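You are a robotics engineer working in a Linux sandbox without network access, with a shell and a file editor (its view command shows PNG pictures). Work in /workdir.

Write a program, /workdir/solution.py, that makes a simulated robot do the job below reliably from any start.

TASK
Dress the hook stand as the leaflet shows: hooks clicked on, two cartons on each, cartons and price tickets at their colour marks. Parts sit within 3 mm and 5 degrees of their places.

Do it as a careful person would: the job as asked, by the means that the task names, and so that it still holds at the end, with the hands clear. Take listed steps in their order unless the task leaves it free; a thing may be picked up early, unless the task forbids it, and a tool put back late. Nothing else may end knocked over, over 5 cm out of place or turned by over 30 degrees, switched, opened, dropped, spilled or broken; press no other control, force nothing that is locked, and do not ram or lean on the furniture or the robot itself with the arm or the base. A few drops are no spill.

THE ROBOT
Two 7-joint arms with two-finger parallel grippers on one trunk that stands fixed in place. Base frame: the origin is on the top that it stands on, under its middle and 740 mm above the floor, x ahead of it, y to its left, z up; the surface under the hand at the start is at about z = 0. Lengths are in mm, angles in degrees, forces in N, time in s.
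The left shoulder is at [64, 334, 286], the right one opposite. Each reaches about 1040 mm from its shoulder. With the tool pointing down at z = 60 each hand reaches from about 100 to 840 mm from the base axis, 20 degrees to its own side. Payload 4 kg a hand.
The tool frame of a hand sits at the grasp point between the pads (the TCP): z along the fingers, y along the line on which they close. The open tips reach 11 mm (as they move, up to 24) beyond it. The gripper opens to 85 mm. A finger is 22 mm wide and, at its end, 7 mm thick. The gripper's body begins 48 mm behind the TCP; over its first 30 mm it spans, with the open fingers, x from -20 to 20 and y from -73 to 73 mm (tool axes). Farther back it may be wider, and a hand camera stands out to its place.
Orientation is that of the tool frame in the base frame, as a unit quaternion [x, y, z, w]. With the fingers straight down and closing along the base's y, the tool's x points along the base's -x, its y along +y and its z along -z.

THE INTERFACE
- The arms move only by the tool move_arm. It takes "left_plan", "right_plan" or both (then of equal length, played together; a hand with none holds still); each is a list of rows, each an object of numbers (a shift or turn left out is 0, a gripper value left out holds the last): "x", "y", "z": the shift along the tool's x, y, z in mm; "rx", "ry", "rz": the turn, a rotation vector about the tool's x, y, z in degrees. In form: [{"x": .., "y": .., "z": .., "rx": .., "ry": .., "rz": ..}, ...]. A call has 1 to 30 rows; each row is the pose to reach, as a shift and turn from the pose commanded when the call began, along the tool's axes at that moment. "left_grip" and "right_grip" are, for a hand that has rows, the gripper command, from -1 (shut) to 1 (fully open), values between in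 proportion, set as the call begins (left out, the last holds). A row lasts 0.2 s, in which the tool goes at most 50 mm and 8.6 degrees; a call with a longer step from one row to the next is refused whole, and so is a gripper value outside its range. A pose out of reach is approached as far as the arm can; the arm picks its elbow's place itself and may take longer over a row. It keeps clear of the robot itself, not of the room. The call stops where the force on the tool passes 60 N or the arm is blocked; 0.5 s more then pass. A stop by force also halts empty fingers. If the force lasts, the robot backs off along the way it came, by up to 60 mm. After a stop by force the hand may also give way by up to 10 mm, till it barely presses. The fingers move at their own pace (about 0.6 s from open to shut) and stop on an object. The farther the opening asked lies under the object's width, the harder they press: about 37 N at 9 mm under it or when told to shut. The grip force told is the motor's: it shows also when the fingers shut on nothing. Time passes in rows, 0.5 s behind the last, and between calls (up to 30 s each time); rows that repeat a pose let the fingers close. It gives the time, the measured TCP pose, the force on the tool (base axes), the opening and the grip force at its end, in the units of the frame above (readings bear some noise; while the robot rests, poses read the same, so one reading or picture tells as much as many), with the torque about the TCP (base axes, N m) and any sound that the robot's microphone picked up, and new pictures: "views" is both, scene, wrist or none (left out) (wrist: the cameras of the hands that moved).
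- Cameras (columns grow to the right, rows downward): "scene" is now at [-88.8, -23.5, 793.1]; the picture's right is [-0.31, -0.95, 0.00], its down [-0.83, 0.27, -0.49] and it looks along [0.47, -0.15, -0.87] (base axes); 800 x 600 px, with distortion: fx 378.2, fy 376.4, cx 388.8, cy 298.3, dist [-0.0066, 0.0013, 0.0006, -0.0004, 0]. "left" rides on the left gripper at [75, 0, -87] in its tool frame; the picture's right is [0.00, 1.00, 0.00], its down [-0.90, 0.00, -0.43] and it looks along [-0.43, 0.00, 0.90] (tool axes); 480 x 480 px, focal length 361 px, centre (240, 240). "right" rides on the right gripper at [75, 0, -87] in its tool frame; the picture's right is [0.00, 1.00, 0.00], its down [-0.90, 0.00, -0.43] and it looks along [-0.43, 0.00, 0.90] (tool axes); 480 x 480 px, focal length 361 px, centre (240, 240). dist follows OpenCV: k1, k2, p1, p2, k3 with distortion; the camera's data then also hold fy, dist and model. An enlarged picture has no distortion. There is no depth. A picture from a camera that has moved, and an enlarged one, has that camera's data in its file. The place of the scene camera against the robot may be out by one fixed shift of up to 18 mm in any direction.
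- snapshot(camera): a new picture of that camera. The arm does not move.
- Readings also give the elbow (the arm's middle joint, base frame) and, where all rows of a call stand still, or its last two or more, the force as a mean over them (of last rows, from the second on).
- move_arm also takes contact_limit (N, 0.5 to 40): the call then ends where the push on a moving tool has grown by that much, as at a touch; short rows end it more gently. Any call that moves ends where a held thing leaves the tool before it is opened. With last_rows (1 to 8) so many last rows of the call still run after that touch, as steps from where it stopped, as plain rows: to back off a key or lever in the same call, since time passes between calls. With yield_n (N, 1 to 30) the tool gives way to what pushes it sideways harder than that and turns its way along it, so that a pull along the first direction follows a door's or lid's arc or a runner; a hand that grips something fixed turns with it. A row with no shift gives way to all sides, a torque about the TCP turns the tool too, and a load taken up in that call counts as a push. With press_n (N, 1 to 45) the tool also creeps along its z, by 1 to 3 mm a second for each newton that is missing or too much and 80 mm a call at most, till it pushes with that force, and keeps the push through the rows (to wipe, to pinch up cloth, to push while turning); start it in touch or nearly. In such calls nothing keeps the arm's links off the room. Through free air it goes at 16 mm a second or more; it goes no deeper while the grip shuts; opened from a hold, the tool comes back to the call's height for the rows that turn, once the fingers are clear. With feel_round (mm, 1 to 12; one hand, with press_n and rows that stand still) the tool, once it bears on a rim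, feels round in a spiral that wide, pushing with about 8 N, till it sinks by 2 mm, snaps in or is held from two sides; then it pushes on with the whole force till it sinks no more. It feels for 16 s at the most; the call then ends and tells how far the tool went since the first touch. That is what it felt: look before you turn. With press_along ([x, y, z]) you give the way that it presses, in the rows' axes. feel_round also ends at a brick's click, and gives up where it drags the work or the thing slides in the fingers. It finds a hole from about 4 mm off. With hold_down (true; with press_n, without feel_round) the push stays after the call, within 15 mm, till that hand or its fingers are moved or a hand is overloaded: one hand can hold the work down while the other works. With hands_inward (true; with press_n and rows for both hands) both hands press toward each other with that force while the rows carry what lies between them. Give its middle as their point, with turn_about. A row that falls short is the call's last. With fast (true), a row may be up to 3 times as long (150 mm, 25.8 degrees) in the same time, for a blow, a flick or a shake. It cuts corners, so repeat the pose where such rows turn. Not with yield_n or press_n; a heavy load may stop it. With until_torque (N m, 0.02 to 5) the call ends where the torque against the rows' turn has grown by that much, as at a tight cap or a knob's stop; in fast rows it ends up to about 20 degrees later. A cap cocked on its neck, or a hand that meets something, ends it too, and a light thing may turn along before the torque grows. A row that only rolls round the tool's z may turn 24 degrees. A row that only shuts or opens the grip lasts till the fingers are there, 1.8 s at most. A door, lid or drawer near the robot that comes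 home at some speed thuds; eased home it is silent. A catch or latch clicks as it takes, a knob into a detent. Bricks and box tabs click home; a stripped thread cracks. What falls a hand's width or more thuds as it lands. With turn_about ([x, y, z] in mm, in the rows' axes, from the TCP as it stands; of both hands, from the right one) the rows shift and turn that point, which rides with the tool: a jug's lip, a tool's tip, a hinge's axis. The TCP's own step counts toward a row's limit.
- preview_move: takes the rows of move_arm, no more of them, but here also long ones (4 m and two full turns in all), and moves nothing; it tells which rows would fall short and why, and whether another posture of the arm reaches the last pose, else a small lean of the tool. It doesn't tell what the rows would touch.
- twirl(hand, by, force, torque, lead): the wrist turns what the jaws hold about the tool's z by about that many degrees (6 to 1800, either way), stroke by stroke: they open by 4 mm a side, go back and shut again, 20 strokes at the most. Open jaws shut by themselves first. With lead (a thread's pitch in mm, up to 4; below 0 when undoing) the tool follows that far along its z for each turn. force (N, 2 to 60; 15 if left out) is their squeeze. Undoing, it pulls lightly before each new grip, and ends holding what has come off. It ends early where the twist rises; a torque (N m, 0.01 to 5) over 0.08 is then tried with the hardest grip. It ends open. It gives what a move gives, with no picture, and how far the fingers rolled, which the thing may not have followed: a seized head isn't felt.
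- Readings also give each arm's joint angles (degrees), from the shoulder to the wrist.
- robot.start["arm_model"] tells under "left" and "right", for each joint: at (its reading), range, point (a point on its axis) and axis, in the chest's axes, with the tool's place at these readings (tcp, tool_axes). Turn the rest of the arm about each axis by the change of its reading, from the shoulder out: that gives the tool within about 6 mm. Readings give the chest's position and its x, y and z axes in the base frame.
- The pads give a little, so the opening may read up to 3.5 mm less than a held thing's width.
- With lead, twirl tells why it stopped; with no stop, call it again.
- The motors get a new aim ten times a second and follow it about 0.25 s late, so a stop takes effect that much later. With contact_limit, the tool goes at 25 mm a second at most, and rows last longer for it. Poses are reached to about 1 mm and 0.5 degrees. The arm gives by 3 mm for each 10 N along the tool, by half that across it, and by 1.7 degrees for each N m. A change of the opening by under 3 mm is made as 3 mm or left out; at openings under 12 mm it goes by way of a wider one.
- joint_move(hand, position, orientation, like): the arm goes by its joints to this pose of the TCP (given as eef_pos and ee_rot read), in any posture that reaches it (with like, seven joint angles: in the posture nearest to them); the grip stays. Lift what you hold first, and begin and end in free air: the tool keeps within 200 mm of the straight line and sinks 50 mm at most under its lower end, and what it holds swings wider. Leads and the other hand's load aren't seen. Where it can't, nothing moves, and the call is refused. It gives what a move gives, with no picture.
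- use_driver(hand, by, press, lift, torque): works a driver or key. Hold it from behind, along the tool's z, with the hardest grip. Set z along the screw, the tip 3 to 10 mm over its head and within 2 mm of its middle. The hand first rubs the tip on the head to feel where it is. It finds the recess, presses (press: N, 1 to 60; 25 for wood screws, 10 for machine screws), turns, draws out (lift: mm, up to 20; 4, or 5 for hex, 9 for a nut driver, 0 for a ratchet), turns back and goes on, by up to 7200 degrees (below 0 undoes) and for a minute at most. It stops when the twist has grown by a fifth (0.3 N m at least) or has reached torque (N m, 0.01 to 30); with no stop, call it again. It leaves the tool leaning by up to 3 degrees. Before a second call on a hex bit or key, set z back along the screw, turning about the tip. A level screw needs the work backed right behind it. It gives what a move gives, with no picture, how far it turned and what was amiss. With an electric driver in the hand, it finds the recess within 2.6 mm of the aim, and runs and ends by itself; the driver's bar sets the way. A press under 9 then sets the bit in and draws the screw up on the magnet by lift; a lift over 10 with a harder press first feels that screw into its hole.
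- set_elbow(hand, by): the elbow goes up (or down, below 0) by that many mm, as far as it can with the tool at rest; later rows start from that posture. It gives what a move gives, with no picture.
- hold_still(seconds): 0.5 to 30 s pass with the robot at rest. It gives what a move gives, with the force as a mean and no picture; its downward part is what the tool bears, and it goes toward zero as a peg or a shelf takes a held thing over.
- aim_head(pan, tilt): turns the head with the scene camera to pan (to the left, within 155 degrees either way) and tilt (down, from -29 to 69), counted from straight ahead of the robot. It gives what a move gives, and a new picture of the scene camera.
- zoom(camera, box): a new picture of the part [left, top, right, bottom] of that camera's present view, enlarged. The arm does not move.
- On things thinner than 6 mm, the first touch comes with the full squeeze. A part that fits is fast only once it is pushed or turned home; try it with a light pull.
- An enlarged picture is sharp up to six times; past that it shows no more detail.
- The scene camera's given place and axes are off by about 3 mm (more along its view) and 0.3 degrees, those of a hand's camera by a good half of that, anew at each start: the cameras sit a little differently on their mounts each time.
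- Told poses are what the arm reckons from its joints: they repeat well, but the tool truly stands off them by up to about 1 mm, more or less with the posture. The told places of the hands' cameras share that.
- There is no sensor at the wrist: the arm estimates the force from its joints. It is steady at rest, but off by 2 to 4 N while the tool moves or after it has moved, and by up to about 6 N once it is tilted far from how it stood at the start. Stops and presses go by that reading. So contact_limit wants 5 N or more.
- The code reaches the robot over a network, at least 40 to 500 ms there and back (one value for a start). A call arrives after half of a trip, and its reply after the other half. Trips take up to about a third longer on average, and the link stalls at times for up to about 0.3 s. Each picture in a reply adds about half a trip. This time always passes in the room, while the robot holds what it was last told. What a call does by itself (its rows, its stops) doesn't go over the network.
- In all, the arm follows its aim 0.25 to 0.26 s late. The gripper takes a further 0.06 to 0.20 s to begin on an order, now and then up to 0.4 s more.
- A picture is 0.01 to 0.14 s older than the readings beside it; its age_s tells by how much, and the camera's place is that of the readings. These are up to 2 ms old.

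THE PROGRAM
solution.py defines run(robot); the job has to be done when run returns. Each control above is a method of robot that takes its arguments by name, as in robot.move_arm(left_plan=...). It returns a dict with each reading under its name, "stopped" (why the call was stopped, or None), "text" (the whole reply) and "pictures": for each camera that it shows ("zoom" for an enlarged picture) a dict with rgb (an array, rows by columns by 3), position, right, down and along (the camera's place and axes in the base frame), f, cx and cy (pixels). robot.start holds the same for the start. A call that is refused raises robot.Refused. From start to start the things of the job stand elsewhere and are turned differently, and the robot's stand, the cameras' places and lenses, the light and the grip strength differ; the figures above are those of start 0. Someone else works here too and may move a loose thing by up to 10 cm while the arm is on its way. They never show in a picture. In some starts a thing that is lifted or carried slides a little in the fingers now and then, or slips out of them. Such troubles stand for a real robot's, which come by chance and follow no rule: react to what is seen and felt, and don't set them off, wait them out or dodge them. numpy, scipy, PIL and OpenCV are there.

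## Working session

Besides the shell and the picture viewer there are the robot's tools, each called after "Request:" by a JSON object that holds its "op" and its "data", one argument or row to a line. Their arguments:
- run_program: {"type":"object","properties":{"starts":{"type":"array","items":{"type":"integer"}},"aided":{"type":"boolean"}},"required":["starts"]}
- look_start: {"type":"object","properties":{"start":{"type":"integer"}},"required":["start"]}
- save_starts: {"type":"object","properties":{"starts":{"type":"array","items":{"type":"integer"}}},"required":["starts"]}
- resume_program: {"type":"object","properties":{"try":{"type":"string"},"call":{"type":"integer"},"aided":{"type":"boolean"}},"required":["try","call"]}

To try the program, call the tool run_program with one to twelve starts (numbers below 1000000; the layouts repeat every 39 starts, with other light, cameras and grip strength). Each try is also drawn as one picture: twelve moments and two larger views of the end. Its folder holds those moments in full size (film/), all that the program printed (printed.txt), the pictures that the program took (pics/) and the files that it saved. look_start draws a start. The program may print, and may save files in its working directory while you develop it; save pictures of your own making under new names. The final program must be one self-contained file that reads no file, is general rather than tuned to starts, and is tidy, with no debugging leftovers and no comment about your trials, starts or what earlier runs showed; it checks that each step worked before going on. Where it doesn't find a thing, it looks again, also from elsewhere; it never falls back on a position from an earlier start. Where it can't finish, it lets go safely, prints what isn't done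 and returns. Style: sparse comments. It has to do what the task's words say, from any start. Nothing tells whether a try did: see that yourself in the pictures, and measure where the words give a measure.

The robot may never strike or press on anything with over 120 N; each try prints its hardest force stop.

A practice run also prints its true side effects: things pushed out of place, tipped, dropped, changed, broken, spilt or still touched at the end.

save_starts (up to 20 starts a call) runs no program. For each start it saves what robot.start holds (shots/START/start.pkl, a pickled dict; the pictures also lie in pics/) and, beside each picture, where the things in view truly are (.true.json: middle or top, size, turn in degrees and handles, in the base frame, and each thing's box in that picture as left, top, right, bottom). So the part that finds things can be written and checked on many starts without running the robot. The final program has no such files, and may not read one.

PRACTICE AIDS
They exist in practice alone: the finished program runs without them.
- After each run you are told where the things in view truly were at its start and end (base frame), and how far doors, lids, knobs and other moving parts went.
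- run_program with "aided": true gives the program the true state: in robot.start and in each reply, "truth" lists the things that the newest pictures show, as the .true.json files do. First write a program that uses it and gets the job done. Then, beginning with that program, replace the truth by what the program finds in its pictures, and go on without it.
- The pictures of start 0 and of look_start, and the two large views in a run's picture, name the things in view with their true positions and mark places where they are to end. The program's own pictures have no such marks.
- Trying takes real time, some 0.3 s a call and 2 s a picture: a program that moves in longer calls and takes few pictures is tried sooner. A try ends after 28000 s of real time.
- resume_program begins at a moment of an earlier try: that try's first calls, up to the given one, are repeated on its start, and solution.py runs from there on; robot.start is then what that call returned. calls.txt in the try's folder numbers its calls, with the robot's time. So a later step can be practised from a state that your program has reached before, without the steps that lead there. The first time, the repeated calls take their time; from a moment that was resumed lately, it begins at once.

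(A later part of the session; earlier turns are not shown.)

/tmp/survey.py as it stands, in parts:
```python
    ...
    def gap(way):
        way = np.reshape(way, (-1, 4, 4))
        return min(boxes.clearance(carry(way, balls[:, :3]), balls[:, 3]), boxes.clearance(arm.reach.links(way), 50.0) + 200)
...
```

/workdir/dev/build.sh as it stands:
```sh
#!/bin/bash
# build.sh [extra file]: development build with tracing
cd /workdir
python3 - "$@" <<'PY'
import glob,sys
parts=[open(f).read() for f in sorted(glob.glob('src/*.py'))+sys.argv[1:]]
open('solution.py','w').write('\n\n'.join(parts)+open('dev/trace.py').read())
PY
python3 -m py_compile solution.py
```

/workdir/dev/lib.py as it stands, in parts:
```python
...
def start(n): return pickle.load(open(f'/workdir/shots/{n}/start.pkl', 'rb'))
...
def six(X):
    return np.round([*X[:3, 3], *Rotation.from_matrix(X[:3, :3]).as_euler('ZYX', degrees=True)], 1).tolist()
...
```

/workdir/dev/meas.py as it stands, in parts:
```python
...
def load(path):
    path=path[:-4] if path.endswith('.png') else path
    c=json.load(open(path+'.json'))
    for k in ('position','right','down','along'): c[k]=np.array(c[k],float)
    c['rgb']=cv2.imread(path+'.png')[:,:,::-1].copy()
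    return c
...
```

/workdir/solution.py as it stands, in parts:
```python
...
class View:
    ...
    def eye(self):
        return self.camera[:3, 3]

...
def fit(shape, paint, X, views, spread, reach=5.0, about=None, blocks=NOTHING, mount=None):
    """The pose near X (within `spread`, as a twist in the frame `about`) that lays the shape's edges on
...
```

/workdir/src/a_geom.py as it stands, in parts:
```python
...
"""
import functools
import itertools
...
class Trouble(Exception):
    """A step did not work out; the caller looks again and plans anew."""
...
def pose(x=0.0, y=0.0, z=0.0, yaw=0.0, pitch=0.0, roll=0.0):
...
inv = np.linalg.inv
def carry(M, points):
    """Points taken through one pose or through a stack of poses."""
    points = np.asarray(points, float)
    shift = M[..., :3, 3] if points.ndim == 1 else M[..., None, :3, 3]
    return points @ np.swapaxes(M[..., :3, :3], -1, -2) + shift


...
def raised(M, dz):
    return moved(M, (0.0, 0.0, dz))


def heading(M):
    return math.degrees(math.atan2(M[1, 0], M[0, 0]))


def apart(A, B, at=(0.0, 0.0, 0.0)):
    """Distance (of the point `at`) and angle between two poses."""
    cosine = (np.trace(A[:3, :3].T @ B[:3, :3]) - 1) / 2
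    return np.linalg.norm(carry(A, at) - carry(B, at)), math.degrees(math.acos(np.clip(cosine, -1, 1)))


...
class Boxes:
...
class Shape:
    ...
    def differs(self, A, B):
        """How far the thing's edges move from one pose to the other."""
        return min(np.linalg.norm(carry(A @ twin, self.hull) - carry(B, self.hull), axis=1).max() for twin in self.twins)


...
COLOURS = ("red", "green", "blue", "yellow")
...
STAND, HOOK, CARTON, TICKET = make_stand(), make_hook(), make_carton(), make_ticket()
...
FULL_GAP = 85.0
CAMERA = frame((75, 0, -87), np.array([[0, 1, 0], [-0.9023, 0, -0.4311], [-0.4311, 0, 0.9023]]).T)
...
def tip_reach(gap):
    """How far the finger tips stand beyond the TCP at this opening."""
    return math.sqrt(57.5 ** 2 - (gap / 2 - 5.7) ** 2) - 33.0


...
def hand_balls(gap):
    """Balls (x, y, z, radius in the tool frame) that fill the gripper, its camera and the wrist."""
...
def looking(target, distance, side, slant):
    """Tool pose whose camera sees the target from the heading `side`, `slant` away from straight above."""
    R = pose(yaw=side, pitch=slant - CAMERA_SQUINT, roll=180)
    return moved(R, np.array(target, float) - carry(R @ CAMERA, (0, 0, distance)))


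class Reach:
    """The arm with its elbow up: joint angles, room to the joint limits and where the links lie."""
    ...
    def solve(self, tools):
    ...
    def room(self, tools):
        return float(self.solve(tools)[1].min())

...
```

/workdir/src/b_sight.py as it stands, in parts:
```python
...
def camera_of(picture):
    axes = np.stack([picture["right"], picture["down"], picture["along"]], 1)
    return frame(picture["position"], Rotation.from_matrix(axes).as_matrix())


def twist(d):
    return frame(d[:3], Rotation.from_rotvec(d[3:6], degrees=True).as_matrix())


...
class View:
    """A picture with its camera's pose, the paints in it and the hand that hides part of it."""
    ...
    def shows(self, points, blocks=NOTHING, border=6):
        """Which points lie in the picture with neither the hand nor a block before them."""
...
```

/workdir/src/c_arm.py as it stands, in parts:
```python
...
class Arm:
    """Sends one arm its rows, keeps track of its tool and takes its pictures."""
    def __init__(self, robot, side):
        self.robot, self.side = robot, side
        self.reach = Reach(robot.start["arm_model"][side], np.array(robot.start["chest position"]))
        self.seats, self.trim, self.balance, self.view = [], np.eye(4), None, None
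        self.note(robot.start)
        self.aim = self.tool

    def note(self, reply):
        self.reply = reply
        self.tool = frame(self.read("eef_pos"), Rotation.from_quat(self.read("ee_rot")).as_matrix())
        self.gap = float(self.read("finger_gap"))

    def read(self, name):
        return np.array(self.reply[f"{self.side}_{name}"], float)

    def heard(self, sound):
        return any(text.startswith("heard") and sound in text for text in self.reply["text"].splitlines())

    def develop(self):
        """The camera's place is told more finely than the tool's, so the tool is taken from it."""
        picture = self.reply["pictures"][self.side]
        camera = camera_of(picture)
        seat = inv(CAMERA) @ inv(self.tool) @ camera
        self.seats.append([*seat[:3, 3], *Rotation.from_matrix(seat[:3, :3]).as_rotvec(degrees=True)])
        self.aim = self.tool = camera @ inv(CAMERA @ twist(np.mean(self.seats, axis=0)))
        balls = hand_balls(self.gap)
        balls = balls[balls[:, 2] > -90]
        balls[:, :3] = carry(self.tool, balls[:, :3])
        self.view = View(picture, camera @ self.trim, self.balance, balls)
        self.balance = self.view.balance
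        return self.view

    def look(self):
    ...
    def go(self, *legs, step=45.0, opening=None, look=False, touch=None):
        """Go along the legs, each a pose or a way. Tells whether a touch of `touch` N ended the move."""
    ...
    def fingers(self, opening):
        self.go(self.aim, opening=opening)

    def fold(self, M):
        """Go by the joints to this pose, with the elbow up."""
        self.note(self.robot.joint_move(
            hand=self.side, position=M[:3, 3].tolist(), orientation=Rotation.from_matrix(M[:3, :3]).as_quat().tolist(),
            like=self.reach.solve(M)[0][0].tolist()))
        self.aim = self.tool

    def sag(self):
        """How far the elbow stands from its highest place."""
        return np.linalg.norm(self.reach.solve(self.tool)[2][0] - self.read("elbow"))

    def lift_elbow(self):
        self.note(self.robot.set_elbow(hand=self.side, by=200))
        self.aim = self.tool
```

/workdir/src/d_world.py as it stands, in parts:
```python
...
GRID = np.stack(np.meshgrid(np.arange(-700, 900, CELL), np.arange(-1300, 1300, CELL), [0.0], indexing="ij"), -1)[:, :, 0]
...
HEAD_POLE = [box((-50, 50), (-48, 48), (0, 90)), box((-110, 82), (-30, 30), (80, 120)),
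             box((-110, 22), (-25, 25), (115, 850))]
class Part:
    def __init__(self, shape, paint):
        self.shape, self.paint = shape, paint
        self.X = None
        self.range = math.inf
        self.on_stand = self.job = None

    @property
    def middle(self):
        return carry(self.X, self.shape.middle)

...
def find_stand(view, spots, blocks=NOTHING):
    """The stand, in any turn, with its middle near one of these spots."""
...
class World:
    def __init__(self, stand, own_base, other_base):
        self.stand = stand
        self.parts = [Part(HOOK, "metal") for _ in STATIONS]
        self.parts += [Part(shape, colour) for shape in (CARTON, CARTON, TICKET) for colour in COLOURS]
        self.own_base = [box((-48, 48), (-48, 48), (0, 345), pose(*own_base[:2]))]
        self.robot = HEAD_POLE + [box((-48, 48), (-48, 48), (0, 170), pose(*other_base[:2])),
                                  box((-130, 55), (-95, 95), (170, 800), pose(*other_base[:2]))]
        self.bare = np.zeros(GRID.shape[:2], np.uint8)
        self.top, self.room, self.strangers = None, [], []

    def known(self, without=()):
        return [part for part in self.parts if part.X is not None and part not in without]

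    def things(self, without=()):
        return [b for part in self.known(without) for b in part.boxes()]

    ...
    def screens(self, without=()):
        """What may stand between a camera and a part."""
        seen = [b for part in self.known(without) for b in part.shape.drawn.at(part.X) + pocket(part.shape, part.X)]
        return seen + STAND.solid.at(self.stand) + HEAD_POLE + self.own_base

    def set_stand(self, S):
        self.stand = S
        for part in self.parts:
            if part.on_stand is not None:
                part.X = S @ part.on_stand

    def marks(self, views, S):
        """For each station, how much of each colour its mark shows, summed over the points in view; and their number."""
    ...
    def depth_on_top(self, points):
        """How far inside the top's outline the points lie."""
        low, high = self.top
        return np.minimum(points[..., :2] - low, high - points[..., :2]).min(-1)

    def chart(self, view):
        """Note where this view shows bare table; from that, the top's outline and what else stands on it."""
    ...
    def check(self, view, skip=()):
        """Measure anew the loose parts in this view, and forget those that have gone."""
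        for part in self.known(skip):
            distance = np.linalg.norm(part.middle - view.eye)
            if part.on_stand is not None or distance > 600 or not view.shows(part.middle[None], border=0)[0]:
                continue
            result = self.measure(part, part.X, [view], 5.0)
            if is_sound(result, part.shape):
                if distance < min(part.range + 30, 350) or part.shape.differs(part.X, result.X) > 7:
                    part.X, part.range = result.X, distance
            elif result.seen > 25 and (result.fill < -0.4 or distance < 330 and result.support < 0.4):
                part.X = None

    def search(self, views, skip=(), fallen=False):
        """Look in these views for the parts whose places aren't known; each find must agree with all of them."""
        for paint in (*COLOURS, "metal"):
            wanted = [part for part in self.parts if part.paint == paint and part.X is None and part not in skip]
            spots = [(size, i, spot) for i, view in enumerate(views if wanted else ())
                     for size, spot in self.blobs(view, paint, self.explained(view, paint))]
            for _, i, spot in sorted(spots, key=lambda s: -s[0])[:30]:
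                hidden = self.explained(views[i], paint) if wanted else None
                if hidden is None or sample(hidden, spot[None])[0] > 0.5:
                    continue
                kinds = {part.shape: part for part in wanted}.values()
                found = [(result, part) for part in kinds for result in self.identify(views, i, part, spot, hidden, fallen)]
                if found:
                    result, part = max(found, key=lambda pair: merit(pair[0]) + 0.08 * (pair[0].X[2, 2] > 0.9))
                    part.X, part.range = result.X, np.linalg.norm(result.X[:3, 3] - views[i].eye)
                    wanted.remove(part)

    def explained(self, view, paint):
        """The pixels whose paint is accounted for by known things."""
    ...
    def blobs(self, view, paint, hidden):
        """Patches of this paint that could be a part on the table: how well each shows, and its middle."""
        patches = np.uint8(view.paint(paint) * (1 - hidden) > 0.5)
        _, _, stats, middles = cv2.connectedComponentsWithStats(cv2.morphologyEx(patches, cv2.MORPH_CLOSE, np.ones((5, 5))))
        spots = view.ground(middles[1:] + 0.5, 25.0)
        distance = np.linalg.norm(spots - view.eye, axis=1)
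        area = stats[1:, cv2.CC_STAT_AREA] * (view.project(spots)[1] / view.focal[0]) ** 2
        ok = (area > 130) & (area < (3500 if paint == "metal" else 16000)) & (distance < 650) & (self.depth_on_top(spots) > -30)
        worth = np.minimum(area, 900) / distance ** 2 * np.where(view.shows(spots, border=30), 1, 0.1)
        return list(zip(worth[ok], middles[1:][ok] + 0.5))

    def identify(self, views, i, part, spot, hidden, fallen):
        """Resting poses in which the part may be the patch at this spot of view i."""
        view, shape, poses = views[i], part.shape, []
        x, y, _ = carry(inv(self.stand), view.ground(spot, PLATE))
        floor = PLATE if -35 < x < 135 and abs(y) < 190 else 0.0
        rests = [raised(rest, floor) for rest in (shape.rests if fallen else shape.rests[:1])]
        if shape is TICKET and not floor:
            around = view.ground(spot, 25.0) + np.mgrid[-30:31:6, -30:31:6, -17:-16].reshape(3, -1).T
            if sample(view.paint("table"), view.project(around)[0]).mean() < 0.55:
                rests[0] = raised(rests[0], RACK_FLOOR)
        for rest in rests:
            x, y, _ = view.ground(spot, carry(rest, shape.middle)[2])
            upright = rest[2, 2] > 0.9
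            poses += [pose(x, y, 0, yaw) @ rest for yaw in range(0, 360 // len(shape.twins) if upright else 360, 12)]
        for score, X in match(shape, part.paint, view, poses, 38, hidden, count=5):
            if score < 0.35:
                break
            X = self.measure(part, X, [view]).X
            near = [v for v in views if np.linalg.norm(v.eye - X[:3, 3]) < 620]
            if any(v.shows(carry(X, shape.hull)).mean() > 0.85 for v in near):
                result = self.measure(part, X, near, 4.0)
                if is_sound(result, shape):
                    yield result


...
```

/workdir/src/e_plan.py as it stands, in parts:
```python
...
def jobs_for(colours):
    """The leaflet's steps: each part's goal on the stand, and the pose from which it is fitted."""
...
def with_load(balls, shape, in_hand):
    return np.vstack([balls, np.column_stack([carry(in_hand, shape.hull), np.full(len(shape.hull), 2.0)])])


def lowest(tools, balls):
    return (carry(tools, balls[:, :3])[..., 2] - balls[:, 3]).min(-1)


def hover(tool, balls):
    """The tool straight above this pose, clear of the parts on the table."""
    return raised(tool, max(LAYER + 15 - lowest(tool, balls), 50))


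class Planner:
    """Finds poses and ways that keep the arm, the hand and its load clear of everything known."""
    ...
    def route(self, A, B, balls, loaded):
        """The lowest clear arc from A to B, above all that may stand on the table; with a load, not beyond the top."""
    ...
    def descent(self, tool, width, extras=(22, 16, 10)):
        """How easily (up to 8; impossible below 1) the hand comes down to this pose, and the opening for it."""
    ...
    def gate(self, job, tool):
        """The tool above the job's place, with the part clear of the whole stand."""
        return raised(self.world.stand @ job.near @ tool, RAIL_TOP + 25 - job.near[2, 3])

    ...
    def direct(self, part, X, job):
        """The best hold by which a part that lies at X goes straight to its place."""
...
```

```bash
cd /workdir; cat > src/f_work.py <<'EOF'
# ---------------------------------------------------------------- looking about

def head_search(robot):
    """The head's view and the stand in it; the head turns if the stand isn't in sight."""
    picture, (pan, tilt) = robot.start["pictures"]["scene"], robot.start["head pan, tilt"]
    for turn in (0, 25, -25, 55, -55):
        if turn:
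            picture = robot.aim_head(pan=float(pan + turn), tilt=float(tilt))["pictures"]["scene"]
        view = View(picture, camera_of(picture))
        result = find_stand(view, itertools.product(range(160, 520, 110), range(-440, 441, 110)))
        if result.support > 0.5:
            return view, level(result.X, 0.0)
    raise Trouble("the stand is not in sight")


def level(X, z):
    return pose(*X[:2, 3], z, heading(X))


class Scout:
    """Takes the nearer arm about the table and keeps the world up to date with what its camera sees."""

    def __init__(self, robot):
        head, stand = head_search(robot)
        self.arm, self.other = sorted((Arm(robot, side) for side in ("left", "right")),
                                      key=lambda arm: np.linalg.norm(arm.reach.shoulder - stand[:3, 3]))
        self.world = World(stand, self.arm.reach.shoulder, self.other.reach.shoulder)
        self.world.chart(head)
        self.load = self.in_hand = None

    def planner(self, *without):
        return Planner(self.arm.reach, self.world, (self.load, *without))

    def make_room(self):
        x, y, _ = self.other.reach.shoulder
        self.other.fold(pose(x + 400, y, 1020, pitch=50, roll=180))
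        if np.abs(self.arm.read("joint angles") - self.arm.reach.solve(self.arm.tool)[0]).max() > 90:
            self.arm.fold(raised(self.arm.tool, 60))

    def travel(self, B, opening=None):
        """Go to B by a clear way and take a picture there."""
        arm = self.arm
        balls = hand_balls(round(max(arm.gap, opening or 0)))
        if self.load:
            balls = with_load(balls, self.load.shape, self.in_hand)
        way = self.planner().route(arm.tool, B, balls, bool(self.load))
        if way is None:
            raise Trouble("no clear way")
        arm.aim = arm.tool
        arm.go(way, opening=opening, look=True)
        note("travel", six(arm.tool), np.round(apart(arm.tool, B), 1), arm.read("joint angles").round(), "sag", round(arm.sag()))
        if arm.sag() > 70:
            arm.lift_elbow()
        if max(apart(arm.tool, B)) > 6:
            arm.go(B, look=True)
            if max(apart(arm.tool, B)) > 6:
                raise Trouble("the arm falls short")
        return arm.view

    def viewpoints(self, target, distance, sides, slants):
        planner, balls = self.planner(), hand_balls(FULL_GAP)
        for side, slant in itertools.product(sides, slants):
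            B = looking(target, distance, side, slant)
            if self.arm.reach.room(B) > 4 and lowest(B, balls) > LAYER + 15 and planner.gap(B, balls) > 18:
                yield B

    def calibrate(self):
        """Three views of the stand give its place, the camera's seat on the hand and the order of the colours."""
        arm, world = self.arm, self.world
        for _ in range(3):
            views, S = [], world.stand
            for side in heading(S) + np.array([-65, 0, 65]) * np.sign(-arm.reach.shoulder[1]):
                for B in self.viewpoints(carry(S, (70, 0, 40)), 430, (side, side + 25, side - 25), (30, 20, 40, 10)):
                    views.append(self.travel(B, FULL_GAP))
                    world.chart(arm.view)
                    break
            told = [view.camera for view in views]
            result = fit(STAND, "stand", S, views, (20, 20, 0.1, 0.02, 0.02, 3), 12, mount=(2, 2, 3, 0.2, 0.2, 0.2))
            shown, count = world.marks(views, result.X)
            colours = [COLOURS[i] for i in shown.argmax(1)]
            note("calibrate", six(result.X), np.round(result[1:], 2), colours, shown.max(1).round(), count)
            if len(views) > 1 and result.support > 0.6 and len(set(colours)) == 4 and all(shown.max(1) > 0.6 * count):
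                arm.trim = arm.trim @ inv(told[0]) @ views[0].camera
                world.set_stand(level(result.X, 0.0))
                return colours, views
            self.seek_stand(arm.view)
        raise Trouble("the stand and its marks can't be made out")

    def seek_stand(self, view):
        x, y, _ = carry(self.world.stand, STAND.middle)
        result = find_stand(view, itertools.product((x - 60, x + 60), (y - 60, y + 60)))
        note("seek stand", None if result.X is None else six(result.X), np.round(result[1:], 2))
        if result.support > 0.5:
            self.world.set_stand(level(result.X, 0.0))

    def sight_stand(self, reach=3.0):
        """Measure the stand in the newest picture."""
        world, view = self.world, self.arm.view
        blocks = Boxes(world.things() + HEAD_POLE)
        result = fit(STAND, "stand", world.stand, [view], (reach, reach, 0.7, 0.15, 0.15, reach / 4), reach, blocks=blocks)
        shown, count = world.marks([view], result.X)
        note("stand", six(result.X), np.round(result[1:], 2), round(shown.max(1).sum()), count.sum())
        if result.support < 0.5 or shown.max(1).sum() < 0.8 * count.sum():
            return False
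        world.set_stand(level(result.X, np.clip(result.X[2, 3], -2, 2)))
        return True

    def find_stand_again(self):
        for side in (0, 50, -50):
            S = self.world.stand
            for B in self.viewpoints(carry(S, (60, 0, 40)), 520, (heading(S) + side,), (15, 25, 5, 35)):
                self.seek_stand(self.travel(B))
                if self.sight_stand():
                    return
                break
        raise Trouble("the stand can't be found")

    def notice(self, fallen=False):
        self.world.check(self.arm.view, [self.load])
        self.world.search([self.arm.view], [self.load], fallen)

    def hunt(self, found, around, spread, views=(), limit=14, fallen=False):
        """Look over the table, nearest to `around` first and from changing sides, until `found()`."""
        world, cells, views = self.world, GRID.reshape(-1, 3) + (0, 0, 20), list(views)
        want = np.exp(-np.linalg.norm((cells - around)[:, :2], axis=1) / spread)
        want *= np.linalg.norm(cells - self.arm.reach.shoulder, axis=1) < 900

        def sight(view):
            blocks = Boxes(world.screens() + world.strangers)
            near = (np.linalg.norm(cells - view.eye, axis=1) < 560) & (want > 0)
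            near[near] = view.shows(cells[near], blocks, 45)
            return near

        for view in views:
            want[sight(view)] *= 0.3
        for _ in range(limit):
            if found():
                return True
            want *= world.depth_on_top(cells) > 0
            target = cells[cv2.GaussianBlur(want.reshape(GRID.shape[:2]), (0, 0), 4).argmax()]
            out = math.degrees(math.atan2(*(target - self.arm.reach.shoulder)[1::-1]))
            poses = [B for distance in (430, 500) for B in
                     self.viewpoints(target, distance, out + np.array([0, 45, -45, 90, -90]), (10, 30, -10, -30))]
            best = max(poses, key=lambda B: want[sight(self.arm.foresee(B))].sum(), default=None)
            want *= 1 - 0.5 * (np.linalg.norm(cells - target, axis=1) < 100)
            if best is None:
                continue
            try:
                views.append(self.travel(best, FULL_GAP))
            except Trouble as trouble:
                note("hunt", trouble)
                continue
            want[sight(views[-1])] *= 0.15
            world.chart(views[-1])
            world.check(views[-1])
            world.search(views, fallen=fallen)
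            note("hunt", target.round(), len(world.known()))
        return found()


# ---------------------------------------------------------------- the work

class Dresser(Scout):
    def __init__(self, robot):
        super().__init__(robot)
        self.jobs, self.trail = [], []

    def prepare(self):
        world = self.world
        self.make_room()
        colours, views = self.calibrate()
        self.jobs = jobs_for(colours)
        for n in range(1, len(views) + 1):
            world.search(views[n:] + views[:n])
        self.hunt(lambda: len(world.known()) == len(world.parts), world.stand[:3, 3], 700, views, 12)
        world.chart(self.arm.view)

    def done(self, job):
        return any(part.job is job for part in self.world.parts)

    def left(self):
        return [job for job in self.jobs if not self.done(job)]

    def dress(self):
        failures = 0
        while self.left() and failures < 6:
            job = self.left()[0]
            note("=====", job.name)
            try:
                self.do(job)
                failures = 0 if self.done(job) else failures
            except Trouble as trouble:
                note("TROUBLE", trouble)
                failures += 1
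                self.back_out()

    def do(self, job):
        plan = self.choose(job)
        self.take(plan)
        if plan.spot is not None:
            self.set_down(plan)
            return
        self.approach(job, plan.hold)
        {HOOK: self.clip_on, CARTON: self.hang, TICKET: self.slot_in}[job.shape](job, plan.hold)

    def choose(self, job):
        kind = [p for p in self.world.parts if p.shape is job.shape and p.paint == job.paint and p.job is None]
        if not self.hunt(lambda: any(part.X is not None for part in kind), kind[0].last_seen, 250, fallen=True):
            raise Trouble("the part can't be found")
        plans = [self.planner(part).direct(part, part.X, job) for part in kind if part.X is not None]
        if not any(plan and plan.worth > 10 for plan in plans):
            plans = [self.planner(part).plan(part, job) for part in kind if part.X is not None]
        if not any(plans):
            raise Trouble("there is no way to take the part")
        return max(filter(None, plans), key=lambda plan: plan.worth)

    def work(self, *legs, **how):
        """Move among things; the way is kept, to back out by it."""
        self.trail.append(self.arm.aim)
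        return self.arm.go(*legs, **how)

    def back_out(self):
        arm = self.arm
        arm.aim = arm.tool
        if self.trail:
            arm.go(*self.trail[::-1], step=15)
        self.trail = []
        if self.load:
            self.load.X, self.load = None, None
            raise RuntimeError("load left")

    def take(self, plan):
        arm, part, hold, X, opening = self.arm, plan.part, plan.hold, plan.X, plan.opening
        note("take", part.paint, six(X), "worth", round(plan.worth, 1), "lean", six(hold.tool)[3:], opening, None if plan.spot is None else six(plan.spot))
        for _ in range(3):
            view = self.travel(hover(X @ hold.tool, hand_balls(opening)), opening)
            self.notice()
            if part.X is None:
                raise Trouble("the part has gone")
            result = self.world.measure(part, part.X, [view], 3.0)
            shift = part.shape.differs(X, result.X)
            note("  part", six(result.X), np.round(result[1:], 2), round(shift, 1))
            if result.support < 0.5 or result.fill < 0.1:
                part.X = None
                raise Trouble("the part is not as it seemed")
            part.X = result.X
            X = min((part.X @ twin for twin in part.shape.twins), key=lambda Y: apart(X, Y)[1])
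            ease, opening = self.planner(part).descent(X @ hold.tool, hold.width)
            if ease < 0.5:
                raise Trouble("no room for the hand")
            if shift < 10:
                break
        else:
            raise Trouble("the part doesn't stay in its place")
        tool, top = X @ hold.tool, arm.tool[2, 3]
        if abs(opening - arm.gap) > 3 or shift > 3:
            arm.go(raised(tool, top - tool[2, 3]), opening=opening)
        if self.work(raised(tool, max(top - tool[2, 3] - 25, 0)), tool, touch=8):
            raise Trouble("the hand met something")
        arm.fingers(0)
        note("  gap", arm.gap, np.round(apart(arm.tool, tool), 1))
        if not hold.width - 5 < arm.gap < hold.width + 2:
            arm.fingers(opening)
            raise Trouble("the grip missed")
        self.load, self.in_hand, part.on_stand = part, inv(hold.tool), None
        arm.go(raised(tool, 20), step=10)
        arm.go(hover(tool, with_load(hand_balls(hold.width), part.shape, self.in_hand)))
        self.trail = []

    def sight_load(self):
        """Measure how the part lies in the fingers."""
        arm, part, view = self.arm, self.load, self.arm.view
        tool = view.camera @ inv(arm.mount)
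        pads = tool @ pose(z=tip_reach(arm.gap) - 6)
        best = None
        for pitch, x, z in [(0, 0, 0), *itertools.product((0, 12, -12, 24, -24), (0, 7, -7), (0, 8))]:
            X = pads @ pose(x, 0, z, pitch=pitch) @ inv(pads) @ tool @ self.in_hand
            result = fit(part.shape, part.paint, X, [view], (4, 1, 4, 0.7, 7, 0.7), 4.0, about=pads)
            best = max(best or result, result, key=merit)
            if best.support > 0.75:
                break
        note("  load", six(inv(self.in_hand) @ inv(tool) @ best.X), np.round(best[1:], 2))
        if best.support < 0.45:
            raise Trouble("the part can't be made out in the hand")
        part.X, self.in_hand = best.X, inv(tool) @ best.X

    def bring(self, on_stand):
        return self.world.stand @ on_stand @ inv(self.in_hand)

    def measure(self):
        self.sight_load()
        if not self.sight_stand():
            raise Trouble("the stand is not where it was")

    def approach(self, job, hold):
        """Bring the part before its place, and line it up by the camera."""
        self.travel(self.planner().gate(job, inv(self.in_hand)))
        self.sight_load()
        if not self.sight_stand(7.0):
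            self.find_stand_again()
            raise Trouble("the stand has been moved")
        self.notice()
        self.work(self.bring(job.near), step=25, look=True)
        self.line_up(job.near)

    def line_up(self, on_stand, tolerance=2.5):
        for _ in range(4):
            self.measure()
            error = self.load.shape.differs(self.load.X, self.world.stand @ on_stand)
            note("  line up", six(inv(self.world.stand @ on_stand) @ self.load.X), round(error, 1))
            if error < tolerance:
                return
            self.arm.go(self.bring(on_stand), step=5, look=True)
        raise Trouble("the part won't line up")

    def let_go(self, job, hold):
        part = self.load
        self.arm.fingers(hold.width + RELEASE[part.shape])
        self.load, self.trail = None, []
        return part

    def clip_on(self, job, hold):
        arm, world = self.arm, self.world
        if self.work(self.bring(raised(job.near, -2)), self.bring(raised(job.goal, HOOK_LET_GO)), touch=7):
            raise Trouble("the hook caught on the rail")
        part = self.let_go(job, hold)
        arm.go(raised(arm.aim, 45), step=15)
        presser = world.stand @ job.goal @ pose(-1, 0, 28, pitch=20, roll=180) @ pose(-11, 0, -tip_reach(0))
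        arm.go(raised(presser, 25), opening=0, look=True)
        self.examine(part, job, raised(job.goal, 1.5))
        for force in (24, 34):
            self.work(raised(presser, 6), raised(presser, -force / 2), touch=force)
            clicked = arm.heard("snap")
            note("  press", six(inv(presser) @ arm.tool), arm.read("force"), clicked)
            self.back_out()
            if clicked:
                break
        else:
            raise Trouble("the hook did not click")
        arm.go(raised(presser, 50), opening=60, look=True)
        self.accept(part, job)

    def hang(self, job, hold):
        arm = self.arm
        threaded = raised(job.goal, 3.5)
        if self.work(self.bring(job.near @ pose(-2)), self.bring(threaded), touch=6, look=True):
            raise Trouble("the carton caught on the hook")
        self.line_up(threaded)
        arm.go(self.bring(threaded), self.bring(raised(job.goal, -0.2)), step=2)
        part = self.let_go(job, hold)
        arm.go(arm.aim @ pose(z=-45), raised(arm.aim @ pose(z=-45), 35), step=15, look=True)
        self.accept(part, job)

    def slot_in(self, job, hold):
        arm = self.arm
        touched = self.work(self.bring(raised(job.near, -1)), self.bring(raised(job.goal, -0.5)), touch=7)
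        height = (inv(self.world.stand @ job.goal) @ arm.tool @ self.in_hand)[2, 3]
        note("  slot", touched, round(height, 1), arm.read("force"))
        if height > 2:
            raise Trouble("the ticket caught on its slot")
        part = self.let_go(job, hold)
        arm.go(arm.aim @ pose(z=-30), raised(arm.aim @ pose(z=-30), 70), step=15, look=True)
        self.accept(part, job)

    def set_down(self, plan):
        arm, part = self.arm, self.load
        balls = with_load(hand_balls(plan.hold.width), part.shape, self.in_hand)
        self.travel(hover(plan.spot @ inv(self.in_hand), balls))
        self.sight_load()
        self.notice()
        tool = plan.spot @ inv(self.in_hand)
        self.work(raised(tool, arm.aim[2, 3] - tool[2, 3] - 15), raised(tool, 12), step=20)
        self.work(raised(tool, -0.3), touch=6)
        arm.fingers(plan.hold.width + 14)
        part.X, self.load, self.trail = plan.spot, None, []
        arm.go(raised(tool, 35), step=10)
        arm.go(hover(tool, balls), look=True)
        self.notice()

    def examine(self, part, job, expected):
        """Measure a part on the stand; how far it is from its goal."""
        world = self.world
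        part.X = world.stand @ expected
        self.sight_stand()
        result = world.measure(part, world.stand @ expected, [self.arm.view], 3.0, (3, 3, 3, 3, 3, 3))
        note("  examine", six(inv(world.stand @ job.goal) @ result.X), np.round(result[1:], 2))
        part.X = result.X
        return result

    def accept(self, part, job):
        self.examine(part, job, job.goal)
        part.job, part.on_stand = job, inv(self.world.stand) @ part.X


def run(robot):
    dresser = Dresser(robot)
    dresser.prepare()
    dresser.dress()
    print("left:", [job.name for job in dresser.left()])
EOF
python3 - <<'EOF'
s=open('/workdir/src/c_arm.py').read()
s=s.replace('''        self.aim = self.tool = camera @ inv(CAMERA @ twist(np.mean(self.seats, axis=0)))
        balls = hand_balls(self.gap)
        balls = balls[balls[:, 2] > -90]
        balls[:, :3] = carry(self.tool, balls[:, :3])
        self.view = View(picture, camera @ self.trim, self.balance, balls)
        self.balance = self.view.balance
        return self.view
''','''        self.mount = CAMERA @ twist(np.mean(self.seats, axis=0)) @ self.trim
        camera = camera @ self.trim
        self.aim = self.tool = camera @ inv(self.mount)
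        self.view = View(picture, camera, self.view and self.view.balance, self.fingers_at(self.tool, self.gap))
        return self.view

    @staticmethod
    def fingers_at(tool, gap):
        balls = hand_balls(round(gap, 1))
        balls = balls[balls[:, 2] > -90]
        return np.column_stack([carry(tool, balls[:, :3]), balls[:, 3]])

    def foresee(self, tool):
        """The geometry of the view that the camera would have there."""
        view = copy.copy(self.view)
        view.camera, view.hand = tool @ self.mount, self.fingers_at(tool, FULL_GAP)
        return view
''')
s=s.replace("self.seats, self.trim, self.balance, self.view = [], np.eye(4), None, None","self.seats, self.trim, self.mount, self.view = [], np.eye(4), CAMERA, None")
open('/workdir/src/c_arm.py','w').write(s)
s=open('/workdir/src/a_geom.py').read()
s=s.replace("import functools","import copy\nimport functools")
open('/workdir/src/a_geom.py','w').write(s)
s=open('/workdir/src/d_world.py').read()
s=s.replace('''            spots = [(size, i, spot) for i, view in enumerate(views if wanted else ())
                     for size, spot in self.blobs(view, paint, self.explained(view, paint))]
            for _, i, spot in sorted(spots, key=lambda s: -s[0])[:30]:
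                hidden = self.explained(views[i], paint) if wanted else None
''','''            for spot in self.blobs(views[-1], paint, self.explained(views[-1], paint)) if wanted else ():
                hidden = self.explained(views[-1], paint) if wanted else None
''')
s=s.replace("self.identify(views, i, part, spot, hidden, fallen)","self.identify(views, part, spot, hidden, fallen)").replace("def identify(self, views, i, part","def identify(self, views, part")
s=s.replace("- views[i].eye)","- views[-1].eye)").replace("view, shape, poses = views[i], part.shape, []","view, shape, poses = views[-1], part.shape, []")
s=s.replace("at this spot of view i.","at this spot of the last view.")
s=s.replace("Look in these views for the parts whose places aren't known; each find must agree with all of them.","Look in the last view for the parts whose places aren't known; each find must agree with all the views.")
s=s.replace('''        worth = np.minimum(area, 900) / distance ** 2 * np.where(view.shows(spots, border=30), 1, 0.1)
        return list(zip(worth[ok], middles[1:][ok] + 0.5))''','''        worth = np.minimum(area, 900) / distance ** 2 * np.where(view.shows(spots, border=30), 1, 0.1)
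        return [middles[1 + i] + 0.5 for i in np.argsort(-worth) if ok[i]][:10]''')
s=s.replace("how well each shows, and its middle.","their middles, the plainest first.")
s=s.replace('''    def __init__(self, shape, paint):
        self.shape, self.paint = shape, paint
        self.X = None
        self.range = math.inf
        self.on_stand = self.job = None
''','''    def __init__(self, shape, paint, last_seen):
        self.shape, self.paint, self.last_seen = shape, paint, last_seen
        self.X = self.on_stand = self.job = None
        self.range = math.inf

    def forget(self):
        self.last_seen = self.last_seen if self.X is None else self.middle
        self.X = self.on_stand = self.job = None
''')
s=s.replace('Part(HOOK, "metal")','Part(HOOK, "metal", stand[:3, 3])').replace("Part(shape, colour)","Part(shape, colour, stand[:3, 3])")
s=s.replace('''distance < 330 and result.support < 0.4):
                part.X = None''','''distance < 330 and result.support < 0.4):
                note("  lost", part.paint, six(part.X), np.round(result[1:], 2))
                part.forget()''')
s=s.replace('''                    wanted.remove(part)
''','''                    wanted.remove(part)
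                    note("  found", len(part.shape.points), paint, six(part.X), np.round(result[1:], 2))
''')
open('/workdir/src/d_world.py','w').write(s)
s=open('/workdir/src/f_work.py').read()
s=s.replace("                part.X = None\n                raise","                part.forget()\n                raise")
open('/workdir/src/f_work.py','w').write(s)
s=open('/workdir/dev/lib.py').read()
s+="\nNOTES = False\ndef note(*a):\n    if NOTES: print(*a)\n"
open('/workdir/dev/lib.py','w').write(s)
EOF
dev/build.sh; python3 - <<'EOF'
import sys; sys.path.insert(0,'/workdir/dev')
from lib import *
st=start(0); r=Reach(st['arm_model']['left'],np.array(st['chest position']))
for p in (110,100,120): print(r.solve(pose(460,330,1020,pitch=-p,roll=180))[:2])
print(r.solve(pose(460,330,1020,pitch=70))[:2], pose(pitch=70)[:3,2], pose(pitch=-110,roll=180)[:3,2])
EOF
```

```text
(array([[ -0.        , -15.53518671,  -0.        ,  60.37960921,  -0.        ,  25.1555775 ,   0.        ]]), array([-2.73372412]))
(array([[-0.        , -9.93631118, -0.        , 42.16508221, -0.        , 47.77122897,  0.        ]]), array([-6.22450784]))
(array([[ -0.        , -17.58590098,  -0.        ,  73.03156279,  -0.        ,   4.5543382 ,   0.        ]]), array([-9.4456618]))
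(array([[  -0.        ,  -15.53518671,   -0.        ,   60.37960921,    0.        ,   25.1555775 , -180.        ]]), array([-7.])) [0.93969262 0.         0.34202014] [ 0.93969262 -0.          0.34202014]
```

```bash
cd /workdir; sed -i 's/pose(x + 400, y, 1020, pitch=50, roll=180)/pose(x + 400, y, 1020, pitch=-110, roll=180)/' src/f_work.py; dev/build.sh
```

```text
(no output)
```

Request:
{"op": "run_program", "data": {
  "starts": [0]
}}

```text
start 0: the program ran to its end; ended at 437 s after 180 calls; force stops 0; side effects: hung ties is still touched; picture: runs/012_start0/film.png
truly, at the start (base frame, mm): plaster carton middle [433.0, -698.0, 49.0], turned -33.0 degrees; plaster carton middle [294.0, 147.0, 49.0], turned -141.0 degrees; plaster ticket middle [165.0, -24.0, 27.0], turned 69.0 degrees; floss carton middle [437.0, -3.0, 49.0], turned 138.0 degrees; floss carton middle [390.0, -616.0, 49.0], turned -67.0 degrees; floss ticket middle [232.0, -50.0, 27.0], turned 69.0 degrees; bud carton middle [355.0, -726.0, 49.0], turned 159.0 degrees; bud carton middle [355.0, 81.0, 49.0], turned -159.0 degrees; bud ticket middle [132.0, -11.0, 27.0], turned 69.0 degrees; hair tie carton middle [313.0, 249.0, 49.0], turned 47.0 degrees; hair tie carton middle [284.0, -619.0, 49.0], turned 81.0 degrees; hair tie ticket middle [199.0, -37.0, 27.0], turned 69.0 degrees; loop hook middle [413.0, -535.0, 11.0], turned 90.0 degrees; loop hook middle [245.0, -539.0, 11.0], turned 75.0 degrees; loop hook middle [188.0, -618.0, 11.0], turned 97.0 degrees; loop hook middle [365.0, -65.0, 11.0], turned 97.0 degrees
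truly, at the end (base frame, mm): plaster carton middle [314.0, -428.0, 119.0], turned 90.0 degrees; plaster carton middle [290.0, -429.0, 117.0], turned 89.0 degrees; plaster ticket middle [165.0, -24.0, 27.0], turned 69.0 degrees; floss carton middle [289.0, -343.0, 117.0], turned 89.0 degrees; floss carton middle [315.0, -343.0, 119.0], turned -90.0 degrees; floss ticket middle [232.0, -50.0, 27.0], turned 69.0 degrees; bud carton middle [316.0, -257.0, 119.0], turned 90.0 degrees; bud carton middle [287.0, -257.0, 117.0], turned 90.0 degrees; bud ticket middle [132.0, -11.0, 27.0], turned 69.0 degrees; hair tie carton middle [287.0, -171.0, 117.0], turned -90.0 degrees; hair tie carton middle [358.0, -173.0, 248.0], turned 90.0 degrees; hair tie ticket middle [199.0, -37.0, 27.0], turned 69.0 degrees; loop hook middle [294.0, -257.0, 165.0], turned 90.0 degrees; loop hook middle [294.0, -170.0, 165.0], turned 91.0 degrees; loop hook middle [294.0, -343.0, 165.0], turned 89.0 degrees; loop hook middle [294.0, -429.0, 165.0], turned 90.0 degrees
Traceback (most recent call last):
  File "solution.py", line 1267, in dress
    self.do(job)
    ~~~~~~~^^^^^
  File "solution.py", line 1280, in do
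    self.approach(job, plan.hold)
    ~~~~~~~~~~~~~^^^^^^^^^^^^^^^^
  File "solution.py", line 1381, in approach
    self.line_up(job.near)
    ~~~~~~~~~~~~^^^^^^^^^^
  File "solution.py", line 1391, in line_up
    raise Trouble("the part won't line up")
<run_path>.Trouble: the part won't line up

During handling of the above exception, another exception occurred:

Traceback (most recent call last):
  File "solution.py", line 1511, in run
    _run(_Tap(robot))
    ~~~~^^^^^^^^^^^^^
  File "solution.py", line 1475, in run
    dresser.dress()
    ~~~~~~~~~~~~~^^
  File "solution.py", line 1272, in dress
    self.back_out()
    ~~~~~~~~~~~~~^^
  File "solution.py", line 1307, in back_out
    raise RuntimeError("load left")
RuntimeError: load left

calls 180 clock 437.0 cpu 29
```

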